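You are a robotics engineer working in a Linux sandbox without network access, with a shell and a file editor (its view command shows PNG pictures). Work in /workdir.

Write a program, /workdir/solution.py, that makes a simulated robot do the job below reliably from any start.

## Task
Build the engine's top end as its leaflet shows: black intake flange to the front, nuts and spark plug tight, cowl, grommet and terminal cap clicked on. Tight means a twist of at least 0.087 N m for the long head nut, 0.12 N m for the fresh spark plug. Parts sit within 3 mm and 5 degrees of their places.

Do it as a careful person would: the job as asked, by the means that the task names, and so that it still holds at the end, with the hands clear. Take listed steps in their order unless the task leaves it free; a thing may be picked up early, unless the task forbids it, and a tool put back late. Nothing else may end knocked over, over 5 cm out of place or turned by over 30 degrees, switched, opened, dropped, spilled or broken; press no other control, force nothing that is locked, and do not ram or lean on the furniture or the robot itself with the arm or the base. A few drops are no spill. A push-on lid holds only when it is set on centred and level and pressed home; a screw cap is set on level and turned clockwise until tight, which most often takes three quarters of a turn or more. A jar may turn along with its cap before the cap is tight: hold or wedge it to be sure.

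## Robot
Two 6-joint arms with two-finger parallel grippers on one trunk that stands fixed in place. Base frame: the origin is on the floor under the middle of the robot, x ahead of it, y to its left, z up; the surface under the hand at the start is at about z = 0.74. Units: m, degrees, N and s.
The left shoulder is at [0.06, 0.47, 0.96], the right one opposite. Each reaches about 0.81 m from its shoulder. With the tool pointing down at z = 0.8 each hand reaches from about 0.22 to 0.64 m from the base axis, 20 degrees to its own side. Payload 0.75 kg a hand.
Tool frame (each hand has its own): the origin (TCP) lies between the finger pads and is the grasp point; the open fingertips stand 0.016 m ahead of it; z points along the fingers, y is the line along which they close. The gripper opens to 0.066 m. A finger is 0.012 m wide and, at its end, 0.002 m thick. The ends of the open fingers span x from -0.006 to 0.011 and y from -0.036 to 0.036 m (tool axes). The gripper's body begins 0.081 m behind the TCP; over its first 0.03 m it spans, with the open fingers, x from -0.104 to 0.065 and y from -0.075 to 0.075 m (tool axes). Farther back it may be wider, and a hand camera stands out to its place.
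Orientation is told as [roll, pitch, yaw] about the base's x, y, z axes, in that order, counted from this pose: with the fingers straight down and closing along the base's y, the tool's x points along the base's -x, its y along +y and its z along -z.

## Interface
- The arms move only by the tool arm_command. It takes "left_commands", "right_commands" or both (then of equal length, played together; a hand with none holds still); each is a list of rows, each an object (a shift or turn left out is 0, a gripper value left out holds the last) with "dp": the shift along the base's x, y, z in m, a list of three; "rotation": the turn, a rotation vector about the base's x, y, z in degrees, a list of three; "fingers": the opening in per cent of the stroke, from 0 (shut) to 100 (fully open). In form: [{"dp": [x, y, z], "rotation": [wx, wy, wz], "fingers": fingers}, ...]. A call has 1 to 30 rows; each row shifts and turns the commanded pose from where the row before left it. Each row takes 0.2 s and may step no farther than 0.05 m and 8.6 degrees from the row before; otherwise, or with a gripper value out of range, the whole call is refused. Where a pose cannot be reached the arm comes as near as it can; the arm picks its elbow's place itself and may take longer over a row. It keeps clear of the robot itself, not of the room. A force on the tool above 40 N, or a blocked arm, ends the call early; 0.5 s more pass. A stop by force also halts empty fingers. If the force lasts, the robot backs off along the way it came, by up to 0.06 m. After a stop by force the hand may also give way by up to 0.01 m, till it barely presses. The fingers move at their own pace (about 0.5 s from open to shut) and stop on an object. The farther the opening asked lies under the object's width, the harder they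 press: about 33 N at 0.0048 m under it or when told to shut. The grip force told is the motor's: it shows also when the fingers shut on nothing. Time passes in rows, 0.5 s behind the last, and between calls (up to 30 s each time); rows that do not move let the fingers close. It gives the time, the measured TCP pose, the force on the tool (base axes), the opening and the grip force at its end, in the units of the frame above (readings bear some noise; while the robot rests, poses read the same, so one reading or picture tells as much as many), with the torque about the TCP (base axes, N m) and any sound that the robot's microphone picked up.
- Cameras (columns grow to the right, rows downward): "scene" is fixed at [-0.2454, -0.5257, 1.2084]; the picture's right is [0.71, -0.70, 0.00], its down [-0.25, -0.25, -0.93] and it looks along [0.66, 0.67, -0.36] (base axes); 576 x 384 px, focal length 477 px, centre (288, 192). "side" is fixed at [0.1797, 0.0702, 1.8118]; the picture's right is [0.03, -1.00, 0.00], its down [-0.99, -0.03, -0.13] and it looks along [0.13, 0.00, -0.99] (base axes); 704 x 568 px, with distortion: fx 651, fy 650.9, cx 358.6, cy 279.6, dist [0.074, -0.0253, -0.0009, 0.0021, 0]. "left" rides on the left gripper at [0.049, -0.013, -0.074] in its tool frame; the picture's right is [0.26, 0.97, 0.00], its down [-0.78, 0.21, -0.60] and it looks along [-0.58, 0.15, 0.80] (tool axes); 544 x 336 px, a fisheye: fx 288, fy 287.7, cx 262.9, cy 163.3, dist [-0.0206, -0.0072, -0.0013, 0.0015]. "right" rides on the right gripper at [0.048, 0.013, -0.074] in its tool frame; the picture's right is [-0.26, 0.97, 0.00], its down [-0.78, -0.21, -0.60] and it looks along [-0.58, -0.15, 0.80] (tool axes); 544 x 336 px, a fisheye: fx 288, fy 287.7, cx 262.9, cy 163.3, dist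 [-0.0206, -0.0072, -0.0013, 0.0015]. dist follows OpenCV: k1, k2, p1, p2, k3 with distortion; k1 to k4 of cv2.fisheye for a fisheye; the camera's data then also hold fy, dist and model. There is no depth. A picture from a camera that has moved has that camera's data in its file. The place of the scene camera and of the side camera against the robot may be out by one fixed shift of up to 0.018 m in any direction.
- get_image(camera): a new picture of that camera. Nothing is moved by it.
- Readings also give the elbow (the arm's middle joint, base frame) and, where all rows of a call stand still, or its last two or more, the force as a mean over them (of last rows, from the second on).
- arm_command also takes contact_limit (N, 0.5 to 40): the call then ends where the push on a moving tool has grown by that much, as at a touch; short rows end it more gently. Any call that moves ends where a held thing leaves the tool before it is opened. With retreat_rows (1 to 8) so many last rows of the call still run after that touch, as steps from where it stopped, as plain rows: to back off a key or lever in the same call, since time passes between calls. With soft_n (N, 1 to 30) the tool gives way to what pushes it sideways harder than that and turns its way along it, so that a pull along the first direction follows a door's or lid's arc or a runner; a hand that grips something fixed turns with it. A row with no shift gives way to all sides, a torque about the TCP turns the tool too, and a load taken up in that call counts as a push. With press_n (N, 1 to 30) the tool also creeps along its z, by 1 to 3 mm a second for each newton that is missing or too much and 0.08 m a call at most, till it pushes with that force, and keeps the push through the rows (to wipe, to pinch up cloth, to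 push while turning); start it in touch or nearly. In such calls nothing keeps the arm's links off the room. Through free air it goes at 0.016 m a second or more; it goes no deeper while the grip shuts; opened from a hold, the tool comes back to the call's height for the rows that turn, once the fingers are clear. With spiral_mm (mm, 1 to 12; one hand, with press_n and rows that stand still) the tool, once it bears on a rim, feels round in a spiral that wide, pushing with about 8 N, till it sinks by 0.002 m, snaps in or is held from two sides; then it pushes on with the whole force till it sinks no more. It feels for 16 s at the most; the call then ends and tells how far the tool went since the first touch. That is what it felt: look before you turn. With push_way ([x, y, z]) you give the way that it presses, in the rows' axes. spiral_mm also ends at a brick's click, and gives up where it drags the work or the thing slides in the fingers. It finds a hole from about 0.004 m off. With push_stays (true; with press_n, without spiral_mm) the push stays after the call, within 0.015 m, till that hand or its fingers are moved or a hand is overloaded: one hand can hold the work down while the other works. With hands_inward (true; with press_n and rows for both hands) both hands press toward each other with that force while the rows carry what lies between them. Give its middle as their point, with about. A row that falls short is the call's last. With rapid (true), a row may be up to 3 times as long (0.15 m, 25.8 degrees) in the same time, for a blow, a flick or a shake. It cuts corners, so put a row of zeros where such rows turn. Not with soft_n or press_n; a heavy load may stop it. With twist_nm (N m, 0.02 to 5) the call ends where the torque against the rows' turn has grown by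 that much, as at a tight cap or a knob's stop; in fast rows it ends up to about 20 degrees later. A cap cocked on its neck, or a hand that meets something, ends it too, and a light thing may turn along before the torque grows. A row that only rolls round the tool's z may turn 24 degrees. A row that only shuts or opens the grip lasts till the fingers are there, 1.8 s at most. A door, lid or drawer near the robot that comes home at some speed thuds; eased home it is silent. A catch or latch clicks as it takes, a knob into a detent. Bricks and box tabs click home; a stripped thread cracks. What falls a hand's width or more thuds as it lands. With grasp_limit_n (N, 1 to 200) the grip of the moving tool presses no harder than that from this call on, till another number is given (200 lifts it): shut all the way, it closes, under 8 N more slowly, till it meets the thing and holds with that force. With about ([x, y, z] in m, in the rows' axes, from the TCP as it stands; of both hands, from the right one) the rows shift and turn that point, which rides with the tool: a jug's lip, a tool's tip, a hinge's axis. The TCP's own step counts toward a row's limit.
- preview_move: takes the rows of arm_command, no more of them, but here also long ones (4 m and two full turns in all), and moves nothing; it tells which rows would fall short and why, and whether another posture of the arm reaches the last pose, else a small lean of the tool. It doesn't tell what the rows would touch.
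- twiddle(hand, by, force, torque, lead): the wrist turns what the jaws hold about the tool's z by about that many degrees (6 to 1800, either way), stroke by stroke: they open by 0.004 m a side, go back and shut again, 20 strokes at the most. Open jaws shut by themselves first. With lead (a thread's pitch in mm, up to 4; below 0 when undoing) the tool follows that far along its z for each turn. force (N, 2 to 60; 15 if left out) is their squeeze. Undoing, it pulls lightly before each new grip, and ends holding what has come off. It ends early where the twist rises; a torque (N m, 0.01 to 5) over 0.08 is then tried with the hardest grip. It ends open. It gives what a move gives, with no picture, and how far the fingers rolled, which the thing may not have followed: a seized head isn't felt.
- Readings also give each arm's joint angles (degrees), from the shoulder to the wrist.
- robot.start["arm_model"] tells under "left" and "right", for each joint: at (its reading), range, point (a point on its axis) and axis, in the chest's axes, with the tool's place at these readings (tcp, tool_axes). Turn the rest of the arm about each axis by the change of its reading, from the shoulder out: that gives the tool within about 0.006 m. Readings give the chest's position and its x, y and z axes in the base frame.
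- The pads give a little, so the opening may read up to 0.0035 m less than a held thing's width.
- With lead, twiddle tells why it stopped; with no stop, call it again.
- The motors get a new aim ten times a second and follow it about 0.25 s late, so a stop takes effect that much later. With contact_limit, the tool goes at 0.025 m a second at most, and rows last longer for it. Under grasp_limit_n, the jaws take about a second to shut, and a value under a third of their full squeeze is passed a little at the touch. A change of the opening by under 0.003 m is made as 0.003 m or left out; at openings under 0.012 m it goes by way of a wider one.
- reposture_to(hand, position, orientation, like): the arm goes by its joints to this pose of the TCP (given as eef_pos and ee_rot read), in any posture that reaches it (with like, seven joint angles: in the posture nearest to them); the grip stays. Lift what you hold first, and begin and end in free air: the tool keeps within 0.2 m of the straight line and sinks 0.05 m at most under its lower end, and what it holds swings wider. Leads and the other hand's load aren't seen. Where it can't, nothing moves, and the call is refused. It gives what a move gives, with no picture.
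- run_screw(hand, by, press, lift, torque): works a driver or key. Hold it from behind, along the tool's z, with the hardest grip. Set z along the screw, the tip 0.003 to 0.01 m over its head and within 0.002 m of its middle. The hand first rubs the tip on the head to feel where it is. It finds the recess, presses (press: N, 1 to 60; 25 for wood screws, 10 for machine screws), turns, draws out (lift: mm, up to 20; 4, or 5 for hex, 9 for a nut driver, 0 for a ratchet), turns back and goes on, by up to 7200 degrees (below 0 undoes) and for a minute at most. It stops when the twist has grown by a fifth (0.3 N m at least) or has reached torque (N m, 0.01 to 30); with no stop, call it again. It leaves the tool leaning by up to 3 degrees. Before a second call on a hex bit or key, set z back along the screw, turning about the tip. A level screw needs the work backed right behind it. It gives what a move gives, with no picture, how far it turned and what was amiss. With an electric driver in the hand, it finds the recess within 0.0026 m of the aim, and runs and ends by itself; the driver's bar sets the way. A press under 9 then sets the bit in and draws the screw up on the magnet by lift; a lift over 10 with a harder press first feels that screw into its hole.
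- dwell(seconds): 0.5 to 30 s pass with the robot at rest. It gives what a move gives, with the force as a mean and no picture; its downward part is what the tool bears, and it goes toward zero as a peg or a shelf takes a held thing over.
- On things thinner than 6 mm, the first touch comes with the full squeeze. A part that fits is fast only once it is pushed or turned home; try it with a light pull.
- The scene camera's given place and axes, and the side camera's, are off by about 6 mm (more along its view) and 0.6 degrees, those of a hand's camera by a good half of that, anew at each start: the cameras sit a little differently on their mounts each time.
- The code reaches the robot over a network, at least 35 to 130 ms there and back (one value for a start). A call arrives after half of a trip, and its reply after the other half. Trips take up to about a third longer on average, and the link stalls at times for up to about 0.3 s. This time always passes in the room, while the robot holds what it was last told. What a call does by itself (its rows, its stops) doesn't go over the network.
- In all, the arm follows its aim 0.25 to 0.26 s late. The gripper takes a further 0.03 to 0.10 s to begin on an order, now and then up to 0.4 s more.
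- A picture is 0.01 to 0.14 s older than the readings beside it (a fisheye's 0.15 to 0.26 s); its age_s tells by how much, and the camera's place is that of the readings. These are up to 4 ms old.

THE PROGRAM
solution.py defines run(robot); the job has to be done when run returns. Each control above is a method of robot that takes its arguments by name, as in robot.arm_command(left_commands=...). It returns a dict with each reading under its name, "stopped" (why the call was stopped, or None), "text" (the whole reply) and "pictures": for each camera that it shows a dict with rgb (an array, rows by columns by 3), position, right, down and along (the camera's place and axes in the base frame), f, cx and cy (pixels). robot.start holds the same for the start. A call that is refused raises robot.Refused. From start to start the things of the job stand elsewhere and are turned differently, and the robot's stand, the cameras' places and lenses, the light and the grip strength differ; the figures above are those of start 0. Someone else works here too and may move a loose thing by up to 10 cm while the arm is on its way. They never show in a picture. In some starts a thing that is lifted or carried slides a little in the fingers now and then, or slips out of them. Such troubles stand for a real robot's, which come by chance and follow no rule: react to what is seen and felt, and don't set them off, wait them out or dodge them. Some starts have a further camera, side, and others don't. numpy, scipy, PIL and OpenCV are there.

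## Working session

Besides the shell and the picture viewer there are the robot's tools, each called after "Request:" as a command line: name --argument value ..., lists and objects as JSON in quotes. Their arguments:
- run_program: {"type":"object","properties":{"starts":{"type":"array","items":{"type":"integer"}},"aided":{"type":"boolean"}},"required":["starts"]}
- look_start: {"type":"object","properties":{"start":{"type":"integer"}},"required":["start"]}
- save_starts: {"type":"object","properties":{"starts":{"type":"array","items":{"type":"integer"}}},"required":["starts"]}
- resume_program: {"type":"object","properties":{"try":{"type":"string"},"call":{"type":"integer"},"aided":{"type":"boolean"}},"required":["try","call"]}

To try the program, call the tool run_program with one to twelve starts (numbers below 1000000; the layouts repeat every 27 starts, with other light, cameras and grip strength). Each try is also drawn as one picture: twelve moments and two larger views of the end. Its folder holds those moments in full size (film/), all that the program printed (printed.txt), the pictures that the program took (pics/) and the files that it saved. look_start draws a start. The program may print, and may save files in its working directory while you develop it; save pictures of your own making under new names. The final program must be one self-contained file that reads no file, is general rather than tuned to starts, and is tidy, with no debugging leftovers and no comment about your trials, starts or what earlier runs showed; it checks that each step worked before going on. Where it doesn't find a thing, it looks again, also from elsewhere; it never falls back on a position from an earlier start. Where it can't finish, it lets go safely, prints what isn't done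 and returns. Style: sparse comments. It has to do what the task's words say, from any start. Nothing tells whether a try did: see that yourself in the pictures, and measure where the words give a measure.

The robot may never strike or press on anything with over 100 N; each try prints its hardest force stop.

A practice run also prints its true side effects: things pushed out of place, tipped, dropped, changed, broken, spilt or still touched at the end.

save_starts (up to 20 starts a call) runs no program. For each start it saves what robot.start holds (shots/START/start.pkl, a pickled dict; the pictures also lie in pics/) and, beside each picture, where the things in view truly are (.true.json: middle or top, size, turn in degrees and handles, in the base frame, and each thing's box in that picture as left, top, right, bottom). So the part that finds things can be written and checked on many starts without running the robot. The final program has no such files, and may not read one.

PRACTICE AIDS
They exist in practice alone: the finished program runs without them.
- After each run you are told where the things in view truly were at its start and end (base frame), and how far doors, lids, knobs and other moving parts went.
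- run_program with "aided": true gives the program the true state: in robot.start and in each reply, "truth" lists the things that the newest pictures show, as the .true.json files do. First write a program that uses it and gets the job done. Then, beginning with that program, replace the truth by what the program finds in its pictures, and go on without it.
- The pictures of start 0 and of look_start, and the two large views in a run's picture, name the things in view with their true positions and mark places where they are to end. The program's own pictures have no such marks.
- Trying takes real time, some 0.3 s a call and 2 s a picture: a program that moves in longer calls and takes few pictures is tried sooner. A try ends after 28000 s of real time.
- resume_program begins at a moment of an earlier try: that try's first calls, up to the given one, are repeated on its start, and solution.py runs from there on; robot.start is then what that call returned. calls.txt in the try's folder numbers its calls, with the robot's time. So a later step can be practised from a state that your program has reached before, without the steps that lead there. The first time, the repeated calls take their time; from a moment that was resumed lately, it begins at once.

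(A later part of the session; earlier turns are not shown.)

```bash
cd /workdir; cat w/src/m_hands.py w/devhook.py w/full.py w/lg.sh w/sh.py w/trace.py
```

```text
# ---------------------------------------------------------------- handling

def probes(part):
    """Points round a held part's foot, in the hand's frame."""
    return carry(part.local, np.c_[circle(min(part.kind.radius, 28), count=4), np.zeros(4)])


def slides_of(part):
    """A held part's pose in the hand, and the poses that it may have slid to."""
    pivot = shift(*TIP - [0, 0, 3])
    yield part.local
    if part.kind.period == 60:
        yield from part.local @ turn('z', [30, 15, -15])
    yield from pivot @ turn('y', [10, -10, 22, -22, 36, -36]) @ inverse(pivot) @ part.local
    yield from (shift(x, 0, z) @ part.local for x, z in circle(4.5, count=6))


def measure(arm, watcher, anchors):
    """Finds the hand against the anchors, and the held part in the hand."""
    part, own = arm.held, arm.look()
    views = [own] + ([watcher.look()] if watcher else [])
    part.parent, fingers = own.hand, Frame(np.eye(4), hand_shape(own.gap), own.hand)
    free = {view.hand: (view.hand.local, spread(0.25, 0.8)) for view in views}
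    known = [(view, body) for view in views for body in anchors] + [(view, fingers) for view in views[1:]]
    refine(known, free, [fingers, part], (7, 5, 4, 3, 2, 1.5))
    pairs, loose, best = [(view, part) for view in views], spread([2, 5, 2], [1.5, 0.7, 1.5]), (-1, None, None)
    before = part.local
    for guess in list(slides_of(part)):
        part.local = guess
        support = share(refine(pairs, {part: (guess, loose)}, anchors + [fingers], (7, 5, 4, 3, 2, 1.5, 1.5))[0])
        if support > best[0] + 0.03:
            best = support, guess, part.local
        if best[0] > part.kind.sure + 0.2:
            break
    part.local, free[part] = best[2], (best[1], loose)
    support = refine(known + pairs, free, [fingers], (3, 2, 1.5, 1.5))[0]
    shot(views, [part, fingers] + anchors, part)
    log('measure', ' '.join('%.2f/%d' % support[k] for k in pairs), 'anchors', ' '.join('%.2f' % share({k: v for k, v in support.items() if k[0] is w and k[1] is not part} or {0: (0, 0)}) for w in views), 'hand', offset(own.hand.local, free[own.hand][0]).round(1), 'grip', offset(part.local, before).round(1), 'at', part.pose[:3, 3].round(1), 'lean %.1f gap %.1f' % (lean(part.pose), own.gap), 'F', arm.reading('force').round(), error_of(part))
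    part.parent = arm
    for view in views:
        view.arm.trust(view)
    if share({pair: support[pair] for pair in pairs}) < 0.7 * part.kind.sure:
        part.local = before
        raise Trouble(f'the {part.kind.name} does not show in the fingers')


def lift(arm, height):
    """Straight up as far as the arm reaches."""
    path = arm.line(shift(z=height) @ arm.hand)
    arm.follow(path[np.cumprod(joint_margin(path) > -3) > 0])


def release(arm):
    part = arm.held
    arm.relax()
    part.local, part.parent, arm.held = part.pose, None, None
    arm.fingers(arm.gap + 9)
    lift(arm, max(carry(part.pose, part.shape.corners)[:, 2].max() - carry(arm.hand, TIP)[2], 0) + 16)


def pick(bench, arm, part, way, views):
    kind, relief = part.kind, bench.relief()
    grasp, width = kind.tools[way], kind.widths[way]
    T = part.pose @ grasp
    rise = max(relief.reach_depth(arm, arm.calibration.joints(T), 6), carry(part.pose, part.shape.corners)[:, 2].max() - carry(T, TIP)[2]) + 12
    travel(arm, arm.calibration.joints(shift(z=rise) @ T), relief)
    view, around = arm.look(), neighbours(bench.bodies(), part.middle)
    fit(part, views + [view], around, spread(2, 1.5))
    support, count = refine([(view, part)], {}, around, (1.5,))[0][view, part]
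    log('last look %.2f/%d' % (support, count), offset(view.hand.local, arm.hand).round(1), error_of(part))
    if support < 0.6 * kind.sure and count > 15 and not part.doubted:
        shot([view], [part], part)
        part.doubted = True
        raise Trouble(f'the {kind.name} seems to have moved')
    arm.trust(view)
    T = part.pose @ grasp
    pinch = 2.0 * (kind.height < 3 and bench.relief([part]).depth(carry(T, finger_skin(width, 4)) - [0, 0, 1], 0) > 0)
    arm.fingers(width + 8)
    for _ in range(4):
        arm.steer(shift(z=4.5) @ T)
        arm.home_in(shift(z=4.5) @ T, TIP[None], 0.7, tries=5)
        arm.steer(shift(z=-pinch) @ T)
        miss = carry(arm.hand, TIP) - carry(T, TIP)
        log('at grasp', miss.round(1), 'pinch', pinch, 'F', arm.reading('force').round())
        if norm(miss[:2]) < 1.3 and -2 - pinch < miss[2] < 1 - pinch / 2:
            break
    arm.fingers(width - 4 if kind is GROMMET else 0, kind.squeeze)
    log('gap %.1f for' % arm.gap, width, 'force', arm.reading('grip_force'))
    if abs(arm.gap - width + 1.5) > 3.5:
        arm.fingers(width + 8)
        lift(arm, rise)
        raise Trouble(f'the fingers missed the {kind.name}')
    on_engine = part.foot > DECK - 10
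    part.local = inverse(arm.hand) @ part.pose
    part.local[1, 3] = inverse(grasp)[1, 3]
    part.parent, part.doubted, arm.held, arm.held_gap = arm, False, part, arm.gap
    lift(arm, bench.relief().depth(part.pose[None, :3, 3], 30) + 12 if on_engine else rise + 8)


def set_down(bench, arm, goal, look=True):
    part = arm.held
    travel(arm, arm.calibration.joints(shift(z=22) @ goal @ inverse(part.local)), bench.relief())
    if look:
        measure(arm, None, neighbours(bench.bodies(), goal[:3, 3], 110))
    T = goal @ inverse(part.local)
    arm.steer(shift(z=4) @ T)
    arm.home_in(shift(z=4) @ T, probes(part), 0.7, tries=5)
    arm.steer(shift(z=-0.7) @ T)
    log('set down', offset(part.pose, goal).round(1), 'F', arm.reading('force').round())
    release(arm)
    part.local = shift(*(part.middle - carry(goal, [0, 0, part.kind.height / 2]))[:2]) @ goal


def watch(bench, arm, poses):
    """Puts the other arm where its camera has a good view of the held part as this arm brings it to these poses."""
    part, watcher, relief = arm.held, bench.rig.other(arm), bench.relief()
    target = carry(poses[0], [0, 0, min(part.kind.height / 2, 8)])
    views, grid = camera_poses(watcher, target, [170, 200, 240], np.arange(10, 61, 10),
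                               heading(target - watcher.base[:3, 3]) + np.arange(-60, 61, 15), [-40, 0, 40])
    Q, hand = watcher.calibration.joints(views), poses[0] @ inverse(part.local)
    ok = np.flatnonzero(joint_margin(Q) > 4)
    for pose in poses:
        ok = ok[apart(watcher, Q[ok], arm, arm.calibration.joints(pose @ inverse(part.local))) > 15] if len(ok) else ok
    ok = ok[relief.reach_depth(watcher, Q[ok], 10) == 0] if len(ok) else ok
    if not len(ok):
        return None
    own = unit(target - carry(hand, arm.mount[:3, 3]))
    blockers = [Frame(hand, hand_shape(arm.gap))] + bench.stack()
    points = carry(poses[0], part.shape.edges[::len(part.shape.edges) // 60 + 1, :3])
    cost = {}
    for i in ok:
        if tuple(grid[i, :3]) not in cost:
            eye = carry(views[i], watcher.mount[:3, 3])
            cost[tuple(grid[i, :3])] = (100 * np.any([hidden(body, points, eye) for body in blockers], 0).mean()
                                        + 40 * (unit(target - eye) @ own) ** 2 + 0.15 * grid[i, 0] + 0.4 * abs(grid[i, 1] - 28))
    best = min(ok, key=lambda i: cost[tuple(grid[i, :3])] + 0.1 * abs(grid[i, 3]))
    log('watch', grid[best].round(), round(cost[tuple(grid[best, :3])]))
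    travel(watcher, Q[best], relief)
    return watcher


def swing(arm, pose, tool, start, end):
    """Joint readings that carry the tool clockwise round a part's axis, from one angle to another."""
    angles = np.linspace(start, end, int(abs(end - start) / 7.6) + 2)[1:]
    path = arm.joints(pose @ turn('z', -angles) @ tool)
    if joint_margin(path).min() < -6:
        raise Trouble(f'the {arm.side} arm cannot turn that far')
    return list(path)


def lower(bench, arm, seat, goal):
    """Brings the held part over its seat and threads it down to where it can be let go. Gives the arm that watched."""
    part, stack, end = arm.held, bench.stack(), seat.z + seat.drop

    def at(z, aside=(0, 0)):
        return shift(*aside, z - goal[2, 3]) @ goal

    def descend(z):
        while part.foot > z + 2:
            stop = part.foot - (part.foot - z) / np.ceil((part.foot - z) / 30)
            arm.steer(at(stop) @ inverse(part.local), step=10)
            measure(arm, watcher, stack)
            if part.foot > stop + 5:
                raise Trouble(f'the {part.kind.name} sticks on its way down')
            if stop < z + 1:
                break

    watcher = watch(bench, arm, [at(seat.gates[0][0] + 8), at(seat.clear + 16), goal] + [goal @ turn('z', -60)] * bool(seat.lead))
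    travel(arm, arm.calibration.joints(at(seat.clear + 16) @ inverse(part.local)), bench.relief())
    measure(arm, watcher, stack)
    for top, bottom in seat.gates:
        descend(top + 7)
        for k in range(8):
            hover = at(top + 2.3, 0.3 * np.sqrt(k) * np.array([np.cos(2.4 * k), np.sin(2.4 * k)])) @ inverse(part.local)
            arm.steer(hover)
            if top == seat.gates[0][0]:
                arm.home_in(hover, probes(part), 0.5, 1.2, tries=8)
            log('hover', offset(part.pose, at(top)).round(1))
            arm.steer(shift(z=bottom - part.foot) @ arm.hand, step=10)
            if seat.lead:
                arm.follow(swing(arm, at(bottom + 1), inverse(part.local), 0, 60))
            measure(arm, watcher, stack)
            if (top - part.foot > min((top - end) / 2, 2.5) and norm((part.pose - goal)[:2, 3]) < 2.5
                    and lean(part.pose) < (25 if part.kind is WASHER else 7)):
                break
            lift(arm, top + 5 - part.foot)
        else:
            raise Trouble(f'the {part.kind.name} does not go on')
    if not seat.lead:
        descend(end)
    return watcher


def best_tool(bench, part, place, tools, widths, costs, stroke=False):
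    """The arm, the turn about a place and the tool that suit best for working on a mounted part."""
    relief, options = bench.relief([part]), []
    for arm in bench.rig.arms:
        cost = effort(arm, place @ EVERY_15[:, None] @ tools, widths, 30, relief, relief) + costs
        cost = over_a_stroke(cost) if stroke else cost
        options.append((cost.min(), arm, *np.unravel_index(cost.argmin(), cost.shape)))
    cost, arm, i, way = min(options, key=lambda option: option[0])
    log('best tool', arm.side, round(cost), 'yaw', 15 * i, 'tilt %.0f' % lean(tools[way] @ DOWN))
    if np.isinf(cost):
        raise Trouble(f'no arm can work on the {part.kind.name}')
    return arm, EVERY_15[i], way


def approach(bench, arm, T):
    """Brings the empty hand over T and finds it there against the engine."""
    bench.park(bench.rig.other(arm))
    arm.fingers(WIDE)
    relief = bench.relief()
    travel(arm, arm.calibration.joints(shift(z=relief.reach_depth(arm, arm.calibration.joints(T), 6) + 14) @ T), relief)
    view = arm.look()
    before = view.hand.local
    bench.learn(view)
    log('approach', offset(view.hand.local, before).round(1))


def tighten(bench, seat):
    """Runs a nut or plug down in strokes of a sixth of a turn. Once it is tight, the fingers ride up on its corners."""
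    part, kind = seat.part, seat.kind
    flats = kind.widths[0]
    ways = kind.widths == flats
    z, tools = min(part.foot, seat.z + seat.drop), kind.tools[ways]
    arm, yaw, way = best_tool(bench, part, seat.pose, tools, kind.widths[ways] + 2, kind.costs[ways], stroke=True)
    tool, opening = tools[way], flats + 9.5

    def place():
        return shift(z=z - seat.z) @ seat.pose @ yaw
    middle = place() @ turn('z', -30) @ tool
    approach(bench, arm, middle)
    arm.fingers(opening)
    arm.steer(middle)
    arm.follow(swing(arm, place(), tool, 30, 0))
    narrowest, stalls, gaps = flats - 0.3, 0, []
    for stroke in range(int(6 * seat.drop / seat.lead) + 30):
        arm.resync(arm.joints(place() @ tool))
        pause = 53 if stroke % 2 else 23
        arm.follow([0] + swing(arm, place(), tool, 0, pause), grasp_limit_n=FIRM[kind] if stalls else 12)
        gap = arm.gap
        arm.follow(swing(arm, place(), tool, pause, 60) + [opening] + swing(arm, place(), tool, 60, 0))
        gaps.append(gap)
        stalls += gap > narrowest + 0.055 * flats
        narrowest, z = min(narrowest, gap), max(z - seat.lead / 6, seat.z)
        if stalls == 4 or gap < flats - 3:
            break
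    log('strokes', len(gaps), ' '.join('%.1f' % g for g in gaps))
    lift(arm, kind.height + 10)
    part.local = place()
    return stalls == 4


def press_home(bench, seat, limit):
    """Presses on the top of a part with both fingertips."""
    part, gap = seat.part, PRESS_GAP[seat.kind]
    corner, tilts = TIP + [4.7, 0, 0], np.arange(12, 61, 6)
    tools = tool_pose((0, 0, part.kind.height), 0, tilts) @ shift(*-corner)
    place = shift(*part.pose[:3, 3])
    arm, yaw, way = best_tool(bench, part, place, tools, np.full(len(tools), gap - 7), 0.5 * tilts)
    T = place @ yaw @ tools[way]
    approach(bench, arm, T)
    arm.fingers(gap)
    arm.steer(shift(z=4) @ T)
    arm.home_in(shift(z=4) @ T, corner[None], 0.6)
    arm.steer(shift(z=-1) @ T)
    for _ in range(16):
        force, miss = arm.reading('force'), carry(arm.hand, corner) - carry(T, corner)
        log('press', miss.round(1), force.round(), bench.rig.clicks)
        if force[2] > limit or miss[2] < -9 or not arm.shove(corner, np.r_[0.4 * force[:2], -3.5]):
            break
    arm.relax()
    lift(arm, 30)


FIRM = {NUT: 26, PLUG: 20}
PRESS_GAP = {COWL: 30.7, GROMMET: 27.5, CAP: 3.0}


# ================================================================ DEV
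import pickle, time, sys, os, traceback
np.set_printoptions(precision=2, suppress=True, linewidth=200)
DEV = dict(calls=0, n=0, views=[], t0=time.time())
_call, _look = Rig.call, Arm.look
LOG = open('log.txt', 'w')
def log(*a): print('[%d|%d]' % (DEV['calls'], DEV['n']), *a, flush=True, file=LOG)
def call(self, name, **k):
    r = _call(self, name, **k); DEV['calls'] += 1
    if name != 'get_image' and (r.get('stopped') or 'short' in r.get('text', '')):
        log('STOP', name, r.get('stopped'), [l[:300] for l in r['text'].split('\n') if 'short' in l or 'note' in l.lower()])
    if name == 'get_image': DEV['pic'] = list(r['pictures'].values())[0]; DEV['truth'] = r.get('truth')
    return r
def look(self):
    v = _look(self); v.n = DEV['n']
    p = {k: x for k, x in DEV['pic'].items() if k != 'rgb'}
    cv2.imwrite('v%04d.png' % v.n, v.rgb[:, :, ::-1])
    extra = DEV['snap']() if 'snap' in DEV else {}
    pickle.dump(dict(pic=p, side=self.side, q=v.q, hand=v.hand.local, mount=self.mount, gap=v.gap, truth=DEV['truth'], call=DEV['calls'],
                     other=self.rig.other(self).hand, other_gap=self.rig.other(self).gap, **extra), open('v%04d.pkl' % v.n, 'wb'))
    DEV['n'] += 1
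    return v
Rig.call, Arm.look = call, look

LAY={0:(0,0),1:(0,0),3:(0,0),21:(0,0),5:(0,-50),6:(0,-50),23:(0,-50),15:(0,50),26:(0,50),11:(0,100),8:(50,0),10:(50,0),12:(50,0),13:(50,0),19:(50,0),25:(50,0),4:(50,-50),16:(50,-50),18:(50,-50),22:(50,-50),9:(50,-100),24:(50,100),20:(100,0),2:(100,-50),7:(100,-100),14:(100,50),17:(150,0)}
START = int(os.getcwd().split('start')[-1].split('_')[0])
ORIGIN = np.array([440 + LAY[START % 27][0], 30 + LAY[START % 27][1], 740.])
def shots():
    sys.path.insert(0, '/workdir/w'); c = os.getcwd(); os.chdir('/workdir'); import tr; T = tr.truth(START % 27); os.chdir(c)
    return [(t['name'], np.array(t['centre']) * 1e3 - ORIGIN, t['yaw'], t.get('tilt', 0), np.array(t['size']) * 1e3) for t in T]

NAMED = dict(base=BASE_GASKET, barrel=BARREL, copper=COPPER_GASKET, head=HEAD, washer=WASHER, nut=NUT, plug=PLUG, cowl=COWL, grommet=GROMMET, cap=CAP)
def kind_of(n): return NAMED.get(n.split()[0] if 'gasket' in n else n.split()[-1])
def error_of(part):
    c = [(np.array(t['centre']) * 1e3 - ORIGIN, t) for t in DEV.get('truth') or [] if kind_of(t['name']) is part.kind]
    if not c: return 'unseen'
    p, t = min(c, key=lambda c: norm(c[0] - part.middle)); mid = carry(part.pose, [-3 * (part.kind is BARREL), 0, part.kind.height / 2])
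    return 'TRUE%s err%s yaw %.0f tilt %s' % (p.round(), (mid - p).round(1), wrapped(heading(part.pose[:, 0]) - t['yaw'] - 90, part.kind.period or 1), t.get('tilt', 0))
def save(bench, tag, seats=()):
    S = dict(calls=DEV['calls'], n=DEV['n'], arms=[dict(shoulder=a.calibration.shoulder, values=a.calibration.values, sights=a.calibration.sights, mount=a.mount, command=a.command, bias=a.bias, drift=a.drift, held_gap=a.held_gap) for a in bench.rig.arms],
             parts=[(p.kind.name, p.local, p.mounted, p.parent and p.parent.side) for p in bench.things], unknown=bench.unknown, seats=[(s.done, s.part and bench.things.index(s.part)) for s in seats], staged=[p.staged for p in bench.things], last_seen={k.name: v for k, v in bench.last_seen.items()})
    pickle.dump(S, open('%s.state' % tag, 'wb'))
def load(robot, run, tag):
    S = pickle.load(open('/workdir/runs/%03d_start%d/%s.state' % (run, START, tag), 'rb')); rig = Rig.__new__(Rig)
    rig.robot, rig.reply, rig.still, rig.clicks = robot, dict(robot.start), False, 0; rig.arms = []
    for side, c in zip(('left', 'right'), S['arms']):
        s = 1 if side == 'left' else -1
        a = Arm.__new__(Arm); a.rig, a.side, a.shoulder = rig, side, shift(60, s * 470, 960); a.parked = joints_for(inverse(a.shoulder) @ tool_pose((330, s * 370, 1040), -s * 20, 3))
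        a.calibration = Calibration(c['shoulder']); a.calibration.values = c['values']; a.calibration.sights = c['sights']
        a.slipped = False; a.mount, a.command, a.bias, a.drift, a.held, a.held_gap = c['mount'], c['command'], c['bias'], c['drift'], None, c.get('held_gap', 0); rig.arms.append(a)
    rig.left, rig.right = rig.arms; DEV['calls'] = S['calls']; b = Bench(rig)
    for n, T, m, h in S['parts']:
        p = Part([k for k in KINDS if k.name == n][0], T); p.mounted = m; b.things.append(p)
        if h: p.parent = getattr(rig, h); p.parent.held = p
    if 'unknown' in S: b.unknown = S['unknown']; b.unseen[:] = False; b.floor = clutter_heights(b.unknown, rig.left.base[0, 3] + 116); DEV['n'] = S['n']
    b.seats = seats()
    for p, f in zip(b.things, S.get('staged', ())): p.staged = f
    b.last_seen = {k: S['last_seen'][k.name] for k in KINDS if k.name in S.get('last_seen', {})}
    for s, (done, i) in zip(b.seats, S.get('seats', ())): s.done, s.part = done, None if i is None else b.things[i]
    return b
def shot(views, bodies, part, tag='o'):
    ims = []
    for v in views:
        c = v.project(part.middle); R = int((part.kind.radius * 1.25 + part.kind.height * .3 + 16) * 288 / norm(part.middle - v.eye)); s = 200 / R
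        A = np.array([[-s, 0, 200 + s * c[0]], [0, -s, 200 + s * c[1]]]); a = cv2.warpAffine(np.ascontiguousarray(v.rgb[:, :, ::-1]), A, (400, 400), flags=cv2.INTER_CUBIC); a = ((a / 255.) ** .75 * 255).astype(np.uint8)
        for b in bodies:
            e = v.outline(b, bodies)
            if len(e):
                P, uv, n, _ = v.across(b.pose, e); d, t = v.find_edges(uv, n, 1.5)
                for p, k in zip(uv, (t > .15) & (abs(d) < .8)): cv2.circle(a, tuple(int(x) for x in (A @ np.r_[p, 1]) * 16), 14, ((0, 255, 0) if b is part else (255, 200, 0)) if k else (255, 0, 255), -1, cv2.LINE_AA, 4)
        cv2.putText(a, str(v.n), (4, 16), 0, .55, (0, 255, 255), 2); cv2.imwrite('%s%04d.jpg' % (tag, v.n), a)
def true_of(name):
    return [(np.round(np.array(t['centre']) * 1e3 - ORIGIN), t['yaw'], t.get('tilt')) for t in DEV['truth'] or [] if name in t['name']]
_call2 = Rig.call
def call2(self, name, **k):
    r = _call2(self, name, **k)
    if r.get('sound') or 'sound' in r.get('text', '').lower() or 'heard' in r.get('text', '').lower(): log('SOUND', {k: v for k, v in r.items() if 'sound' in k}, [l for l in r['text'].split('\n') if 'sound' in l.lower() or 'heard' in l.lower()])
    return r
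Rig.call = call2
TRACE = []
_call3 = Rig.call
def call3(self, name, **k):
    r = _call3(self, name, **k)
    if name != 'get_image' and hasattr(self, 'arms'):
        side = 'left' if 'left_commands' in k or k.get('hand') == 'left' else 'right'; a = getattr(self, side); rows = k.get(side + '_commands', [])
        e = dict(call=DEV['calls'], name=name, side=side, before=a.command.copy(), q=a.q, rows=rows, t=r['time_s'], force=a.reading('force'), torque=a.reading('torque'), gap=a.gap, stopped=r.get('stopped'), opts={x: y for x, y in k.items() if 'commands' not in x}, hand=a.hand, joints=r[side + '_joint angles'])
        with open('trace.pkl', 'ab') as f: pickle.dump(e, f)
    return r
Rig.call = call3


RESUME = os.path.exists('/workdir/w/resume.txt') and open('/workdir/w/resume.txt').read().split()
UPTO = 16
_deliver, _secure = Job.deliver, Job.secure
def deliver(self, seat):
    DEV['k'] = DEV.get('k', 0) + 1
    log('=== deliver', self.seats.index(seat), seat.kind.name, 't=%.0f' % self.rig.reply['time_s'], 'real %.0f' % (time.time() - DEV['t0']))
    save(self.bench, 'c%d' % DEV['calls'], self.seats); return _deliver(self, seat)
def secure(self, seat):
    if seat.lead or seat.kind in PRESS_GAP: save(self.bench, 'c%d' % DEV['calls'], self.seats)
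    return _secure(self, seat)
Job.deliver, Job.secure = deliver, secure
def run(robot):
    try:
        if RESUME and robot.start['time_s'] > 1:
            job = Job.__new__(Job); job.bench = load(robot, int(RESUME[0]), RESUME[1]); job.rig, job.seats = job.bench.rig, job.bench.seats
        else:
            job = Job(robot); job.get_ready()
        try:
            for seat in job.seats[:UPTO]:
                if not seat.done: job.mount(seat)
        except Trouble as trouble:
            log('STOPPED', trouble); print('Stopped:', trouble)
        job.stand_clear()
        print('done', sum(s.done for s in job.seats), 't=%.0f' % job.rig.reply['time_s'], 'real %.0f' % (time.time() - DEV['t0']))
    except Exception:
        log(traceback.format_exc()); print(traceback.format_exc()[-700:])
#!/bin/bash
# lg.sh [run] [start]: log of a run, squeezed
cd /workdir; if [ -n "$1" ]; then d=$(ls -d runs/$(printf %03d $1)_start${2:-*} | head -1); else d=$(ls -dt runs/* | head -1); fi; echo $d
sed -E 's/np.float64//g; s/array//g; s/\.0\]/]/g; s/([0-9]\.[0-9]{2})[0-9]+/\1/g; s/ +/ /g; s/\[ /[/g; s/ \]/]/g; s/([0-9])\.([] ,])/\1\2/g; s/-0([] ,])/0\1/g; s/([^0-9])0\./\1./g; s/anchors/A/; s/ hand \[[^]]*\]//; s/measure/M/; s/ yaw -?0//' $d/log.txt | cut -c1-200
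import sys,glob,cv2
sys.path.insert(0,'/workdir/w')
from mont import mont
# sh.py run start [cols scale] [indices]
run,start=int(sys.argv[1]),sys.argv[2]; cols=int(sys.argv[3]) if len(sys.argv)>3 else 4; sc=float(sys.argv[4]) if len(sys.argv)>4 else .8
d='/workdir/runs/%03d_start%s/'%(run,start); fs=[]
for a in sys.argv[5:]:
    k='v' if a[0]=='v' else 'o'; a=a.lstrip('vo'); r=a.split('-')
    for i in range(int(r[0]),int(r[-1])+1): fs+=glob.glob(d+'%s%04d.%s'%(k,i,'jpg' if k=='o' else 'png'))
fs=fs or sorted(glob.glob(d+'o*.jpg'))
ims=[cv2.imread(f)[::-1,::-1].copy() if f.endswith('png') else cv2.imread(f) for f in fs]
mont(ims,cols,'/workdir/w/m.png',sc,[f[-8:-4] if f.endswith('png') else '' for f in fs]); print(len(fs))
import pickle,glob
def trace(run,start='*'):
    out=[]
    with open(glob.glob('/workdir/runs/%03d_start%s/trace.pkl'%(run,start))[0],'rb') as h:
        while True:
            try: out.append(pickle.load(h))
            except EOFError: return out
```

```bash
cd /workdir; cat w/y5.py; ls runs/042_start135 runs/037_start135 | head -60; cat w/dev.py
```

```text
def run(robot):
    rig = Rig(robot); out = {}
    for arm in rig.arms: arm.reset(arm.parked)
    arm = rig.right; I = np.eye(6)
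    q0 = joints_for(inverse(arm.shoulder) @ tool_pose((330, -230, 900), 40, 25))
    for mode in ('repo', 'rows'):
        for name, d in (('j5', .05 * I[5]), ('j0', .02 * I[0]), ('j4', .05 * I[4])):
            arm.reset(q0 - 40 * d); arm.reset(q0 - 10 * d); L = []
            for i in range(50):
                arm.reset(q0 + i * d) if mode == 'repo' else arm.send([q0 + i * d])
                L.append((arm.command.copy(), arm.q))
            out[mode, name] = np.array(L)
    arm.reset(arm.parked); pickle.dump(out, open('out.pkl', 'wb'))
runs/037_start135:
c1035.state
c1072.state
c1113.state
c1147.state
c1188.state
c1231.state
c1290.state
c1347.state
c1389.state
c144.state
c1468.state
c1508.state
c1559.state
c1611.state
c1654.state
c1718.state
c1759.state
c1828.state
c1873.state
c1934.state
c1997.state
c200.state
c2091.state
c2098.state
c2146.state
c2248.state
c2296.state
c2338.state
c2343.state
c266.state
c314.state
c406.state
c491.state
c550.state
c594.state
c647.state
c808.state
c860.state
c868.state
c891.state
c933.state
c940.state
c995.state
calls.txt
film.png
log.txt
o0045.jpg
o0046.jpg
o0048.jpg
o0049.jpg
o0050.jpg
o0051.jpg
o0052.jpg
o0053.jpg
o0054.jpg
o0055.jpg
o0056.jpg
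o0057.jpg
o0058.jpg
import glob,pickle,sys,os,time
sys.path.insert(0,'/workdir/w')
for f in sorted(glob.glob('/workdir/w/src/[a-y]_*.py')): exec(compile(open(f).read(),f,'exec'))
from mont import mont
np.set_printoptions(precision=2,suppress=True,linewidth=200)
def rpy_pose(p,rpy):
    T=np.eye(4); T[:3,:3]=Rotation.from_euler('xyz',rpy,degrees=True).as_matrix(); T=T@DOWN; T[:3,3]=np.array(p)*1e3; return T
def cam_pose(p):
    T=np.eye(4); T[:3,:3]=Rotation.from_matrix(np.c_[p['right'],p['down'],p['along']]).as_matrix(); T[:3,3]=np.array(p['position'])*1e3; return T
def old(run,i,start='*'):
    f=sorted(glob.glob('/workdir/runs/%03d_start%s/%02d_*.pkl'%(run,start,i)))[0]; r=pickle.load(open(f,'rb')); h=list(r['pictures'])[0]; p=r['pictures'][h]
    T=rpy_pose(r[h+'_eef_pos'],r[h+'_ee_rot']); v=View(p,T,inverse(T)@cam_pose(p),r[h+'_finger_gap']*1e3); v.r=r; v.h=h; v.read=T; v.p=p; v.name='%d_%d'%(run,i); return v
def drawv(v,bodies,size=500,blockers=(),pad=15,gamma=1.,box=None,dots=True):
    U=[];C=[]
    for b in bodies:
        e=v.outline(b,list(bodies)+list(blockers))
        if len(e):
            P,uv,n,_=v.across(b.pose,e); d,t=v.find_edges(uv,n,1.5); U.append(uv); C.append((t>.15)&(abs(d)<.8))
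    if not U: U=[np.array([[0,0],[543,335.]])]; C=[np.zeros(2,bool)]
    uv=np.concatenate(U); ok=np.concatenate(C); c=uv if box is None else v.project(box)
    x0,y0=np.clip(c.min(0)-pad,0,[500,290]).astype(int); x1,y1=np.clip(c.max(0)+pad,[x0+20,y0+20],[544,336]).astype(int)
    s=size/max(x1-x0,y1-y0); a=v.rgb[y0:y1,x0:x1,::-1]
    if gamma!=1: a=((a/255.)**gamma*255).astype(np.uint8)
    a=cv2.resize(a,None,fx=s,fy=s,interpolation=cv2.INTER_CUBIC)
    if dots:
      for p,k in zip(uv,ok): cv2.circle(a,tuple(int(x) for x in ((p-[x0,y0]+.5)*s-.5)*16),18,(0,255,0) if k else (255,0,255),-1,cv2.LINE_AA,4)
    return np.ascontiguousarray(a[::-1,::-1])
def fitshape(make,par,names,pairs,free,reaches=(4,3,2,2,1.5,1.5),blockers=lambda v:(),pri=3.):
    """pairs: (view, body); make(par,view)->Shape"""
    frames=list(free); nf=len(names); p0=dict(par)
    for reach in reaches:
        N=nf+6*len(frames); H=np.zeros((N,N)); g=np.zeros(N); cache={}; res=[]
        for v,b in pairs:
            key=v.gap if getattr(make,'gap',0) else 0
            if key not in cache:
                s0=make(par,v); D=[]
                for n in names:
                    for eps in (1e-3,-1e-3):
                        s1=make({**par,n:par[n]+eps},v)
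                        if s1.edges.shape==s0.edges.shape and abs(s1.edges[:,:3]-s0.edges[:,:3]).max()<.3: break
                    D.append((s1.edges[:,:3]-s0.edges[:,:3])/eps if s1.edges.shape==s0.edges.shape else 0*s0.edges[:,:3])
                s0.edges=np.c_[s0.edges,np.arange(len(s0.edges))]; cache[key]=s0,np.array(D).reshape(nf,len(s0.edges),3)
            s0,D=cache[key]; b.shape=s0; T=b.pose
            e=s0.edges[s0.facing(carry(inverse(T),v.eye))]; e=e[v.shows(v.project(carry(T,e[:,:3])))]
            for o in [b]+list(blockers(v)):
                k=inverse(o.pose); e=e[~o.shape.hides(carry(k@T,e[:,:3]),carry(k,v.eye))]
            if len(e)<4: continue
            P,uv,n,sl=v.across(T,e); d,t=v.find_edges(uv,n,reach); J=np.zeros((len(P),N)); i=e[:,-1].astype(int)
            J[:,:nf]=((D[:,i]@T[:3,:3].T)*sl).sum(2).T
            for k,f in enumerate(frames):
                sg=(f in b.chain())-(f in v.camera.chain())
                if sg:
                    A=f.parent.pose[:3,:3] if f.parent else np.eye(3); J[:,nf+6*k:nf+6*k+6]=sg*np.c_[np.radians(np.cross(P-f.pose[:3,3],sl))@A,sl@A]
            w=t/(1+(d/(.3*reach))**2)/(.4*reach)**2; c=np.flatnonzero(abs(J).sum(0)); H[np.ix_(c,c)]+=J[:,c].T@(J[:,c]*w[:,None]); g+=J.T@(w*d); res.append(abs(d[t>.3])); v.sup=np.mean((t>.15)&(abs(d)<.8))
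        pr=np.concatenate([np.full(nf,pri**-2.)]+[np.asarray(free[f][1],float)**-2 for f in frames]); dr=np.concatenate([[par[n]-p0[n] for n in names]]+[offset(f.local,free[f][0]) for f in frames])
        x=np.linalg.solve(H+np.diag(pr),g-pr*dr)
        for i,n in enumerate(names): par[n]+=x[i]
        for k,f in enumerate(frames): f.local=nudged(f.local,x[nf+6*k:nf+6*k+6])
    C=np.linalg.inv(H+np.diag(pr))
    print(' '.join('%s=%.2f(%.2f)'%(n,par[n],C[i,i]**.5) for i,n in enumerate(names)),'| med %.3f'%np.median(np.concatenate(res)),'sup %.2f'%np.mean([v.sup for v,b in pairs if hasattr(v,'sup')]))
def nv(run,start,i):
    d='/workdir/runs/%03d_start%d/v%04d'%(run,start,i); r=pickle.load(open(d+'.pkl','rb')); p=dict(r['pic']); p['rgb']=cv2.imread(d+'.png')[:,:,::-1]
    v=View(p,r['hand'],r['mount'],r['gap']); v.r=r; v.q=r['q']; v.side=r['side']; v.n=i; return v
def crop(v,P,R,size=450,gamma=.75):
    c=v.project(np.array(P,float)); s=size/2/(R*288/norm(np.array(P)-v.eye))
    A=np.array([[-s,0,size/2+s*c[0]],[0,-s,size/2+s*c[1]]]); a=cv2.warpAffine(np.ascontiguousarray(v.rgb[:,:,::-1]),A,(size,size),flags=cv2.INTER_CUBIC)
    return ((a/255.)**gamma*255).astype(np.uint8),A
def over(v,P,R,bodies,size=450,gamma=.75):
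    a,A=crop(v,P,R,size,gamma)
    for b in bodies:
        e=v.outline(b,bodies)
        if len(e):
            _,uv,n,_=v.across(b.pose,e); d,t=v.find_edges(uv,n,1.5)
            for p,k in zip(uv,(t>.15)&(abs(d)<.8)): cv2.circle(a,tuple(int(x) for x in (A@np.r_[p,1])*16),16,(0,255,0) if k else (255,0,255),-1,cv2.LINE_AA,4)
    return a
NAMED = dict(base=BASE_GASKET, barrel=BARREL, copper=COPPER_GASKET, head=HEAD, washer=WASHER, nut=NUT, plug=PLUG, cowl=COWL, grommet=GROMMET, cap=CAP)
def st(run,start,tag):
    S=pickle.load(open('/workdir/runs/%03d_start%d/%s.state'%(run,start,tag),'rb')); out=[]
    for n,T,m,h in S['parts']:
        p=Part([k for k in KINDS if k.name==n][0],T); p.mounted=m; p.side=h; out.append(p)
    return out
class Fake:
    def __init__(s): s.start={}
    def put(s,side,q,gap=66.):
        T=shift(60,470 if side=='left' else -470,960)@links(q)[2]
        s.start.update({side+'_eef_pos':T[:3,3]/1e3,side+'_ee_rot':Rotation.from_matrix((T@DOWN)[:3,:3]).as_euler('xyz',degrees=True),side+'_finger_gap':gap/1e3})
def offline(run,start,tag):
    global START,ORIGIN,log,DEV
    src=open('/workdir/w/devhook.py').read(); DEV={}; START=start; log=lambda *a:print(*a)
    exec(src[src.index('LAY='):src.index('START =')],globals()); ORIGIN=np.array([440+LAY[start%27][0],30+LAY[start%27][1],740.])
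    exec(src[src.index('NAMED = '):src.index('def shot(')],globals())
    f=Fake(); S=pickle.load(open('/workdir/runs/%03d_start%d/%s.state'%(run,start,tag),'rb'))
    for side,c in zip(('left','right'),S['arms']): f.put(side,c['command'])
    globals()['shot']=lambda *a,**k:None
    return load(f,run,tag)
SURV={s:(34 if s<=116 else 35 if s in(118,119,120,121,123,125) else 36) for s in range(108,135)}
def survey(start):
    run=SURV[start]; out=[]
    for l in open('/workdir/runs/%03d_start%d/log.txt'%(run,start)):
        if ' survey ' in l and 'SAVED' not in l:
            a,b=l.split()[2:4]; out+=[nv(run,start,i) for i in range(int(a),int(b))]
    b=offline(run,start,'survey')
    for v in out: v.arm=getattr(b.rig,v.side); v.hand.local=v.arm.calibration.hand(v.q)
    return b,out
```

```bash
cd /workdir; w/lg.sh 37 | awk -F'[][|]' '$2>=900' | head -150
```

```text
[901|190] last look .69/36 [0 0 0 .1 .2 0] TRUE[-175 -174 2] err[-.2 .7 .4] tilt 0
[909|190] at grasp [-18.5 22.4 1] pinch 2.0 F [-2 -3 2]
[916|190] at grasp [.1 9.3 .3] pinch 2.0 F [-4 -4 3]
[923|190] at grasp [-1.5 -1.5 1.6] pinch 2.0 F [-2 -4 18]
[930|190] at grasp [-17.5 10.1 .5] pinch 2.0 F [0 -1 6]
[931|190] gap .0 for 14 force 25.8
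[933|190] TROUBLE the fingers missed the washer
[933|190] === deliver 6 washer t=1243 real 2626
[933|190] plan washer right cost 76 direct 76 pick 72 way 32 w 14 tilt 24 
[940|192] examine washer right [] TRUE[-180 -162 2] err[4.8 -11.3 .4] tilt 12
[940|192] TROUBLE the washer is no longer where it was
[940|192] === deliver 6 washer t=1258 real 2640
[953|196] found washer [((.79), ([-185, -157, 1]), 2)]
[953|196] plan washer right cost 58 direct 58 pick 54 way 32 w 14 tilt 24 
[960|198] examine washer right [((.68), ([-.03, -.32, .21]), 3)] TRUE[-184 -157 1] err[-.6 0 0] tilt 0
[960|198] plan washer right cost 58 direct 58 pick 54 way 32 w 14 tilt 24 
[963|199] last look .57/37 [0 0 0 0 -.1 .1] TRUE[-184 -157 1] err[-.6 .1 .1] tilt 0
[971|199] at grasp [-2.7 .5 .7] pinch 2.0 F [2 -2 10]
[978|199] at grasp [-3.1 2.2 .6] pinch 2.0 F [0 0 8]
[985|199] at grasp [-2.3 -.4 .6] pinch 2.0 F [1 -12 12]
[992|199] at grasp [-8.4 5.4 .8] pinch 2.0 F [-1 -3 11]
[993|199] gap 1.3 for 14 force 9.6
[995|199] TROUBLE the fingers missed the washer
[995|199] === deliver 6 washer t=1337 real 2696
[995|199] plan washer right cost 58 direct 58 pick 54 way 32 w 14 tilt 24 
[1002|201] examine washer right [((.7), ([.81, -1.66, -.01]), 3)] TRUE[-183 -158 1] err[-.7 -.6 .1] tilt 0
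[1002|201] plan washer right cost 58 direct 58 pick 54 way 32 w 14 tilt 24 
[1005|202] last look .47/38 [0 0 0 -.1 .1 .1] TRUE[-183 -158 1] err[-.7 -.7 -.1] tilt 0
[1013|202] at grasp [.2 -1.8 1.4] pinch 2.0 F [-2 -4 11]
[1018|202] at grasp [-.7 2.3 1.1] pinch 2.0 F [-3 -6 8]
[1025|202] at grasp [.5 .7 1.1] pinch 2.0 F [-4 -3 9]
[1032|202] at grasp [.3 -.1 1.2] pinch 2.0 F [-3 -5 10]
[1033|202] gap .0 for 14 force 25.5
[1035|202] TROUBLE the fingers missed the washer
[1035|202] === deliver 6 washer t=1394 real 2743
[1035|202] plan washer right cost 58 direct 58 pick 54 way 32 w 14 tilt 24 
[1042|204] examine washer right [((.89), ([9.53, 5.45, .13]), 7)] TRUE[-174 -154 2] err[-.2 .8 -.9] tilt 8
[1042|204] plan washer right cost 66 direct 66 pick 62 way 32 w 14 tilt 24 
[1045|205] last look .60/20 [0 0 0 .2 0 -.1] TRUE[-174 -154 2] err[-.3 .6 -.3] tilt 8
[1053|205] at grasp [-.6 -.2 1.2] pinch 2.0 F [2 -2 7]
[1056|205] at grasp [.8 .2 .8] pinch 2.0 F [-4 -6 8]
[1063|205] at grasp [.3 1.2 1] pinch 2.0 F [-2 -2 9]
[1069|205] at grasp [2.7 2.3 1.2] pinch 2.0 F [0 1 2]
[1070|205] gap 16.9 for 14 force 9.7
[1072|205] TROUBLE the fingers missed the washer
[1072|205] === deliver 6 washer t=1447 real 2784
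[1072|205] plan washer right cost 65 direct 65 pick 61 way 32 w 14 tilt 24 
[1079|207] examine washer right [((.87), ([.2 , .83, -.1]), 8)] TRUE[-174 -153 2] err[-.1 .4 -.4] tilt 7
[1079|207] plan washer right cost 66 direct 66 pick 62 way 32 w 14 tilt 24 
[1082|208] last look .47/17 [0 0 0 -.1 0 .2] TRUE[-174 -153 2] err[-.1 .6 -1.1] tilt 7
[1090|208] at grasp [2.3 1.1 2.3] pinch 2.0 F [1 0 11]
[1097|208] at grasp [-.8 -2 2] pinch 2.0 F [-5 -11 16]
[1103|208] at grasp [-.2 1.4 2.3] pinch 2.0 F [-2 -6 16]
[1110|208] at grasp [-1.6 0 2.3] pinch 2.0 F [-4 -7 15]
[1111|208] gap 5.5 for 14 force 14.0
[1113|208] TROUBLE the fingers missed the washer
[1113|208] === deliver 6 washer t=1506 real 2828
[1113|208] plan washer right cost 79 direct 79 pick 75 way 32 w 14 tilt 24 
[1120|210] examine washer right [((.87), ([-.35, 2.76, -.03]), 2)] TRUE[-174 -150 1] err[-.4 .4 -.2] tilt 0
[1120|210] plan washer right cost 61 direct 61 pick 57 way 32 w 14 tilt 24 
[1123|211] last look .73/22 [0 0 0 .1 0 -.1] TRUE[-174 -150 1] err[-.5 .3 .1] tilt 0
[1131|211] at grasp [-.8 -.9 0] pinch 2.0 F [-5 -8 11]
[1135|211] at grasp [-.6 -.1 .3] pinch 2.0 F [-2 -4 6]
[1139|211] at grasp [.3 1 .3] pinch 2.0 F [-2 -2 5]
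[1143|211] at grasp [-1.5 -1.1 0] pinch 2.0 F [-6 -7 12]
[1144|211] gap 12.3 for 14 force 9.8
[1145|211] STOP arm_command stopped in row 3 (right hand): the held thing left the tool; the commanded pose is now the Md one []
[1145|211] TROUBLE the washer slipped from the fingers
[1147|211] === deliver 6 washer t=1561 real 2870
[1160|215] found washer [((1.0), ([-176, -144, 1]), 3), ((.99), ([-185, -132, 1]), 3)]
[1160|215] plan washer right cost 57 direct 57 pick 53 way 32 w 14 tilt 24 
[1167|217] examine washer right [((.92), ([-.05, -.19, .24]), 0)] TRUE[-185 -133 1] err[-.5 .5 -.1] tilt 0
[1167|217] plan washer right cost 57 direct 57 pick 53 way 32 w 14 tilt 24 
[1170|218] last look .82/38 [0 0 0 .1 0 -.1] TRUE[-185 -133 1] err[-.6 .5 0] tilt 0
[1178|218] at grasp [1 -1.4 1.6] pinch .0 F [-1 -3 1]
[1185|218] at grasp [-.5 -.9 .2] pinch .0 F [-1 -2 5]
[1186|218] gap .0 for 14 force 25.5
[1188|218] TROUBLE the fingers missed the washer
[1188|218] === deliver 6 washer t=1627 real 2921
[1188|218] plan washer right cost 57 direct 57 pick 53 way 32 w 14 tilt 24 
[1195|220] examine washer right [((.9), ([.03, -.1 , .13]), 0)] TRUE[-176 -144 1] err[0 0 -.1] tilt 0
[1195|220] plan washer right cost 57 direct 57 pick 53 way 32 w 14 tilt 24 
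[1198|221] last look .86/37 [0 0 0 .1 0 0] TRUE[-176 -144 1] err[0 -.1 .1] tilt 0
[1204|221] at grasp [-1 -.5 .3] pinch .0 F [-4 -5 9]
[1205|221] gap 12.3 for 14 force 11.5
[1206|221] watch [200 30 -79 40] 48
[1211|223] M .85/27 .44/32 A .50 .55 grip [.1 -2.2 0 -1.1 -.2 1.2] at [-21.3 38.8 158] lean 3.3 gap 12.3 F [-2 -1 1] TRUE[-22 39 159] err[.7 -.2 -.2] tilt 2
[1220|223] hover [.2 -.4 0 .2 .8 1.6]
[1224|225] M .68/19 .58/26 A .49 .54 grip [-.2 17.5 .1 .8 .2 -1.4] at [-20.1 19 151.8] lean 17.3 gap 12.2 F [5 6 -1] TRUE[-20 20 152] err[-.1 -.8 .5] tilt 14
[1231|227] check washer .47 [1.1 -.5 -.5] lean .4 yaw 90 TRUE[-20 20 148] err[1.1 -.5 -1.3] tilt 0
[1231|227] === deliver 7 washer t=1691 real 2999
[1231|227] plan washer left cost 58 direct 58 pick 58 way 31 w 14 tilt 18 
[1239|229] examine washer left [((.88), ([-3.89, .21, -.43]), 1)] TRUE[-189 -132 1] err[-.5 -.3 -.4] tilt 0
[1239|229] plan washer left cost 56 direct 56 pick 56 way 30 w 14 tilt 12 
[1242|230] last look .82/38 [0 0 0 .1 .1 -.1] TRUE[-189 -132 1] err[-.5 -.6 -.9] tilt 0
[1249|230] at grasp [.9 -.1 1.3] pinch 2.0 F [-1 1 10]
[1256|230] at grasp [1.4 -2.8 1.5] pinch 2.0 F [-1 5 3]
[1263|230] at grasp [.1 -2.3 1.5] pinch 2.0 F [-4 12 6]
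[1267|230] at grasp [-.6 .1 1.3] pinch 2.0 F [-4 10 13]
[1268|230] gap 12.5 for 14 force 10.5
[1269|230] watch [200 10 110 0] 55
[1274|232] M .96/27 .48/29 A .52 .59 grip [-.3 .5 .2 -1.5 .2 1.1] at [22.3 -22.8 167.5] lean 2.5 gap 12.5 F [-2 1 0] TRUE[21 -22 168] err[1.3 -.8 .3] tilt 3
[1278|234] M .96/28 .75/24 A .50 .56 grip [-1.3 4.9 .4 .3 .1 -.7] at [18.8 -23.2 169.1] lean 5.1 gap 12.5 F [6 -7 1] TRUE[18 -22 169] err[.8 -1.2 .9] tilt 7
[1278|234] TROUBLE the washer sticks on its way down
[1287|234] set down [-.1 .1 .3 -.5 .9 -.4] F [-1 -1 2]
[1290|234] === deliver 7 washer t=1780 real 3084
[1290|234] plan washer left cost 34 direct 34 pick 33 way 30 w 14 tilt 12 
[1298|236] examine washer left [((.88), ([-.62, .32, -.24]), 1)] TRUE[68 121 1] err[-.2 .5 -.4] tilt 0
[1298|236] plan washer left cost 34 direct 34 pick 33 way 30 w 14 tilt 12 
[1302|237] last look .84/38 [0 0 0 .1 .1 0] TRUE[68 121 1] err[-.1 .4 -1.2] tilt 0
[1310|237] at grasp [1.2 .5 1.2] pinch 2.0 F [-6 3 5]
[1314|237] at grasp [-.4 .1 1.2] pinch 2.0 F [-8 6 8]
[1321|237] at grasp [-1 .6 1] pinch 2.0 F [1 0 8]
[1325|237] at grasp [.9 -.5 1.1] pinch 2.0 F [0 0 9]
[1326|237] gap 12.6 for 14 force 10.1
[1327|237] watch [200 10 110 0] 55
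[1332|239] M .96/26 .43/28 A .49 .55 grip [-.2 -.5 .1 -1.5 .1 .8] at [21.3 -21.3 166] lean .9 gap 12.5 F [-6 7 -1] TRUE[20 -20 166] err[1.3 -1.3 .8] tilt 2
[1336|241] M .96/26 .53/30 A .53 .54 grip [-.2 -4.7 .1 -.4 .1 1.1] at [25.6 -21.5 171.5] lean 5.9 gap 12.5 F [4 -6 0] TRUE[24 -20 172] err[1.6 -1.5 .3] tilt 1
[1336|241] TROUBLE the washer sticks on its way down
[1344|241] set down [.1 .1 0 -1.2 .6 -2.2] F [-5 4 1]
[1347|241] === deliver 7 washer t=1856 real 3150
[1347|241] plan washer left cost 34 direct 34 pick 33 way 30 w 14 tilt 12 
[1355|243] examine washer left [((.84), ([-.85, .59, -.18]), 0)] TRUE[70 124 1] err[-.3 .5 -.4] tilt 0
[1355|243] plan washer left cost 34 direct 34 pick 33 way 30 w 14 tilt 12 
[1359|244] last look .89/38 [0 0 0 0 .2 0] TRUE[70 124 1] err[-.1 .3 -.9] tilt 0
[1367|244] at grasp [-2.5 1.4 1.1] pinch 2.0 F [-4 2 8]
[1374|244] at grasp [.3 1.4 .9] pinch 2.0 F [-8 4 7]
[1378|244] at grasp [-.1 -.1 1] pinch 2.0 F [-9 6 10]
[1385|244] at grasp [-1 1.3 .9] pinch 2.0 F [-12 7 10]
[1386|244] gap 12.5 for 14 force 10.0
[1387|244] STOP arm_command stopped in row 3 (left hand): the held thing left the tool; the commanded pose is now the Md one []
[1387|244] TROUBLE the washer slipped from the fingers
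[1389|244] === deliver 7 washer t=1908 real 3180
[1402|248] found washer [((.72), ([74, 126, 1]), 2)]
[1402|248] plan washer left cost 33 direct 33 pick 33 way 30 w 14 tilt 12 
[1409|250] examine washer left [((.89), ([.28, .18, -.21]), 1)] TRUE[75 126 1] err[-.7 0 -.4] tilt 0
[1409|250] plan washer left cost 34 direct 34 pick 33 way 30 w 14 tilt 12 
[1412|251] last look .84/38 [0 0 0 0 .1 -.1] TRUE[75 126 1] err[-.4 -.1 -.9] tilt 0
[1418|251] at grasp [.8 0 .5] pinch 2.0 F [-4 3 15]
[1424|251] at grasp [.2 -1.4 .9] pinch 2.0 F [-8 6 9]
[1431|251] at grasp [.5 -.1 .9] pinch 2.0 F [0 0 14]
[1434|251] at grasp [1.8 -.6 .6] pinch 2.0 F [-9 7 10]
[1435|251] gap 12.3 for 14 force 10.2
[1436|251] watch [240 10 5 0] 59
[1441|253] M .97/29 .46/24 A .46 .43 grip [-1.2 -3 .1 -4.2 .2 2.6] at [26.1 -25.5 171.5] lean 3.5 gap 12.3 F [-1 0 1] TRUE[24 -24 173] err[2.1 -1.5 -.7] tilt 1
[1445|255] M .70/27 .26/23 A .44 .47 grip [1.5 2.9 -.4 .2 0 -.8] at [18.9 -18.7 157.8] lean 4.1 gap 12.3 F [-6 6 -1] TRUE[18 -18 158] err[1 -.7 .6] tilt 3
[1454|255] hover [-.3 -.6 -.2 2.2 -1.5 14.1]
[1458|257] M .29/7 .50/10 A .41 .49 grip [1 12.2 -.3 1 .5 .8] at [23.5 -22.3 145.9] lean 11.5 gap 12.5 F [0 0 12] TRUE[23 -23 155] err[.6 .6 -8.3] tilt 45
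[1458|257] TROUBLE the washer does not show in the fingers
[1465|257] set down [-.2 0 .2 -.4 0 -1.2] F [-4 4 3]
```

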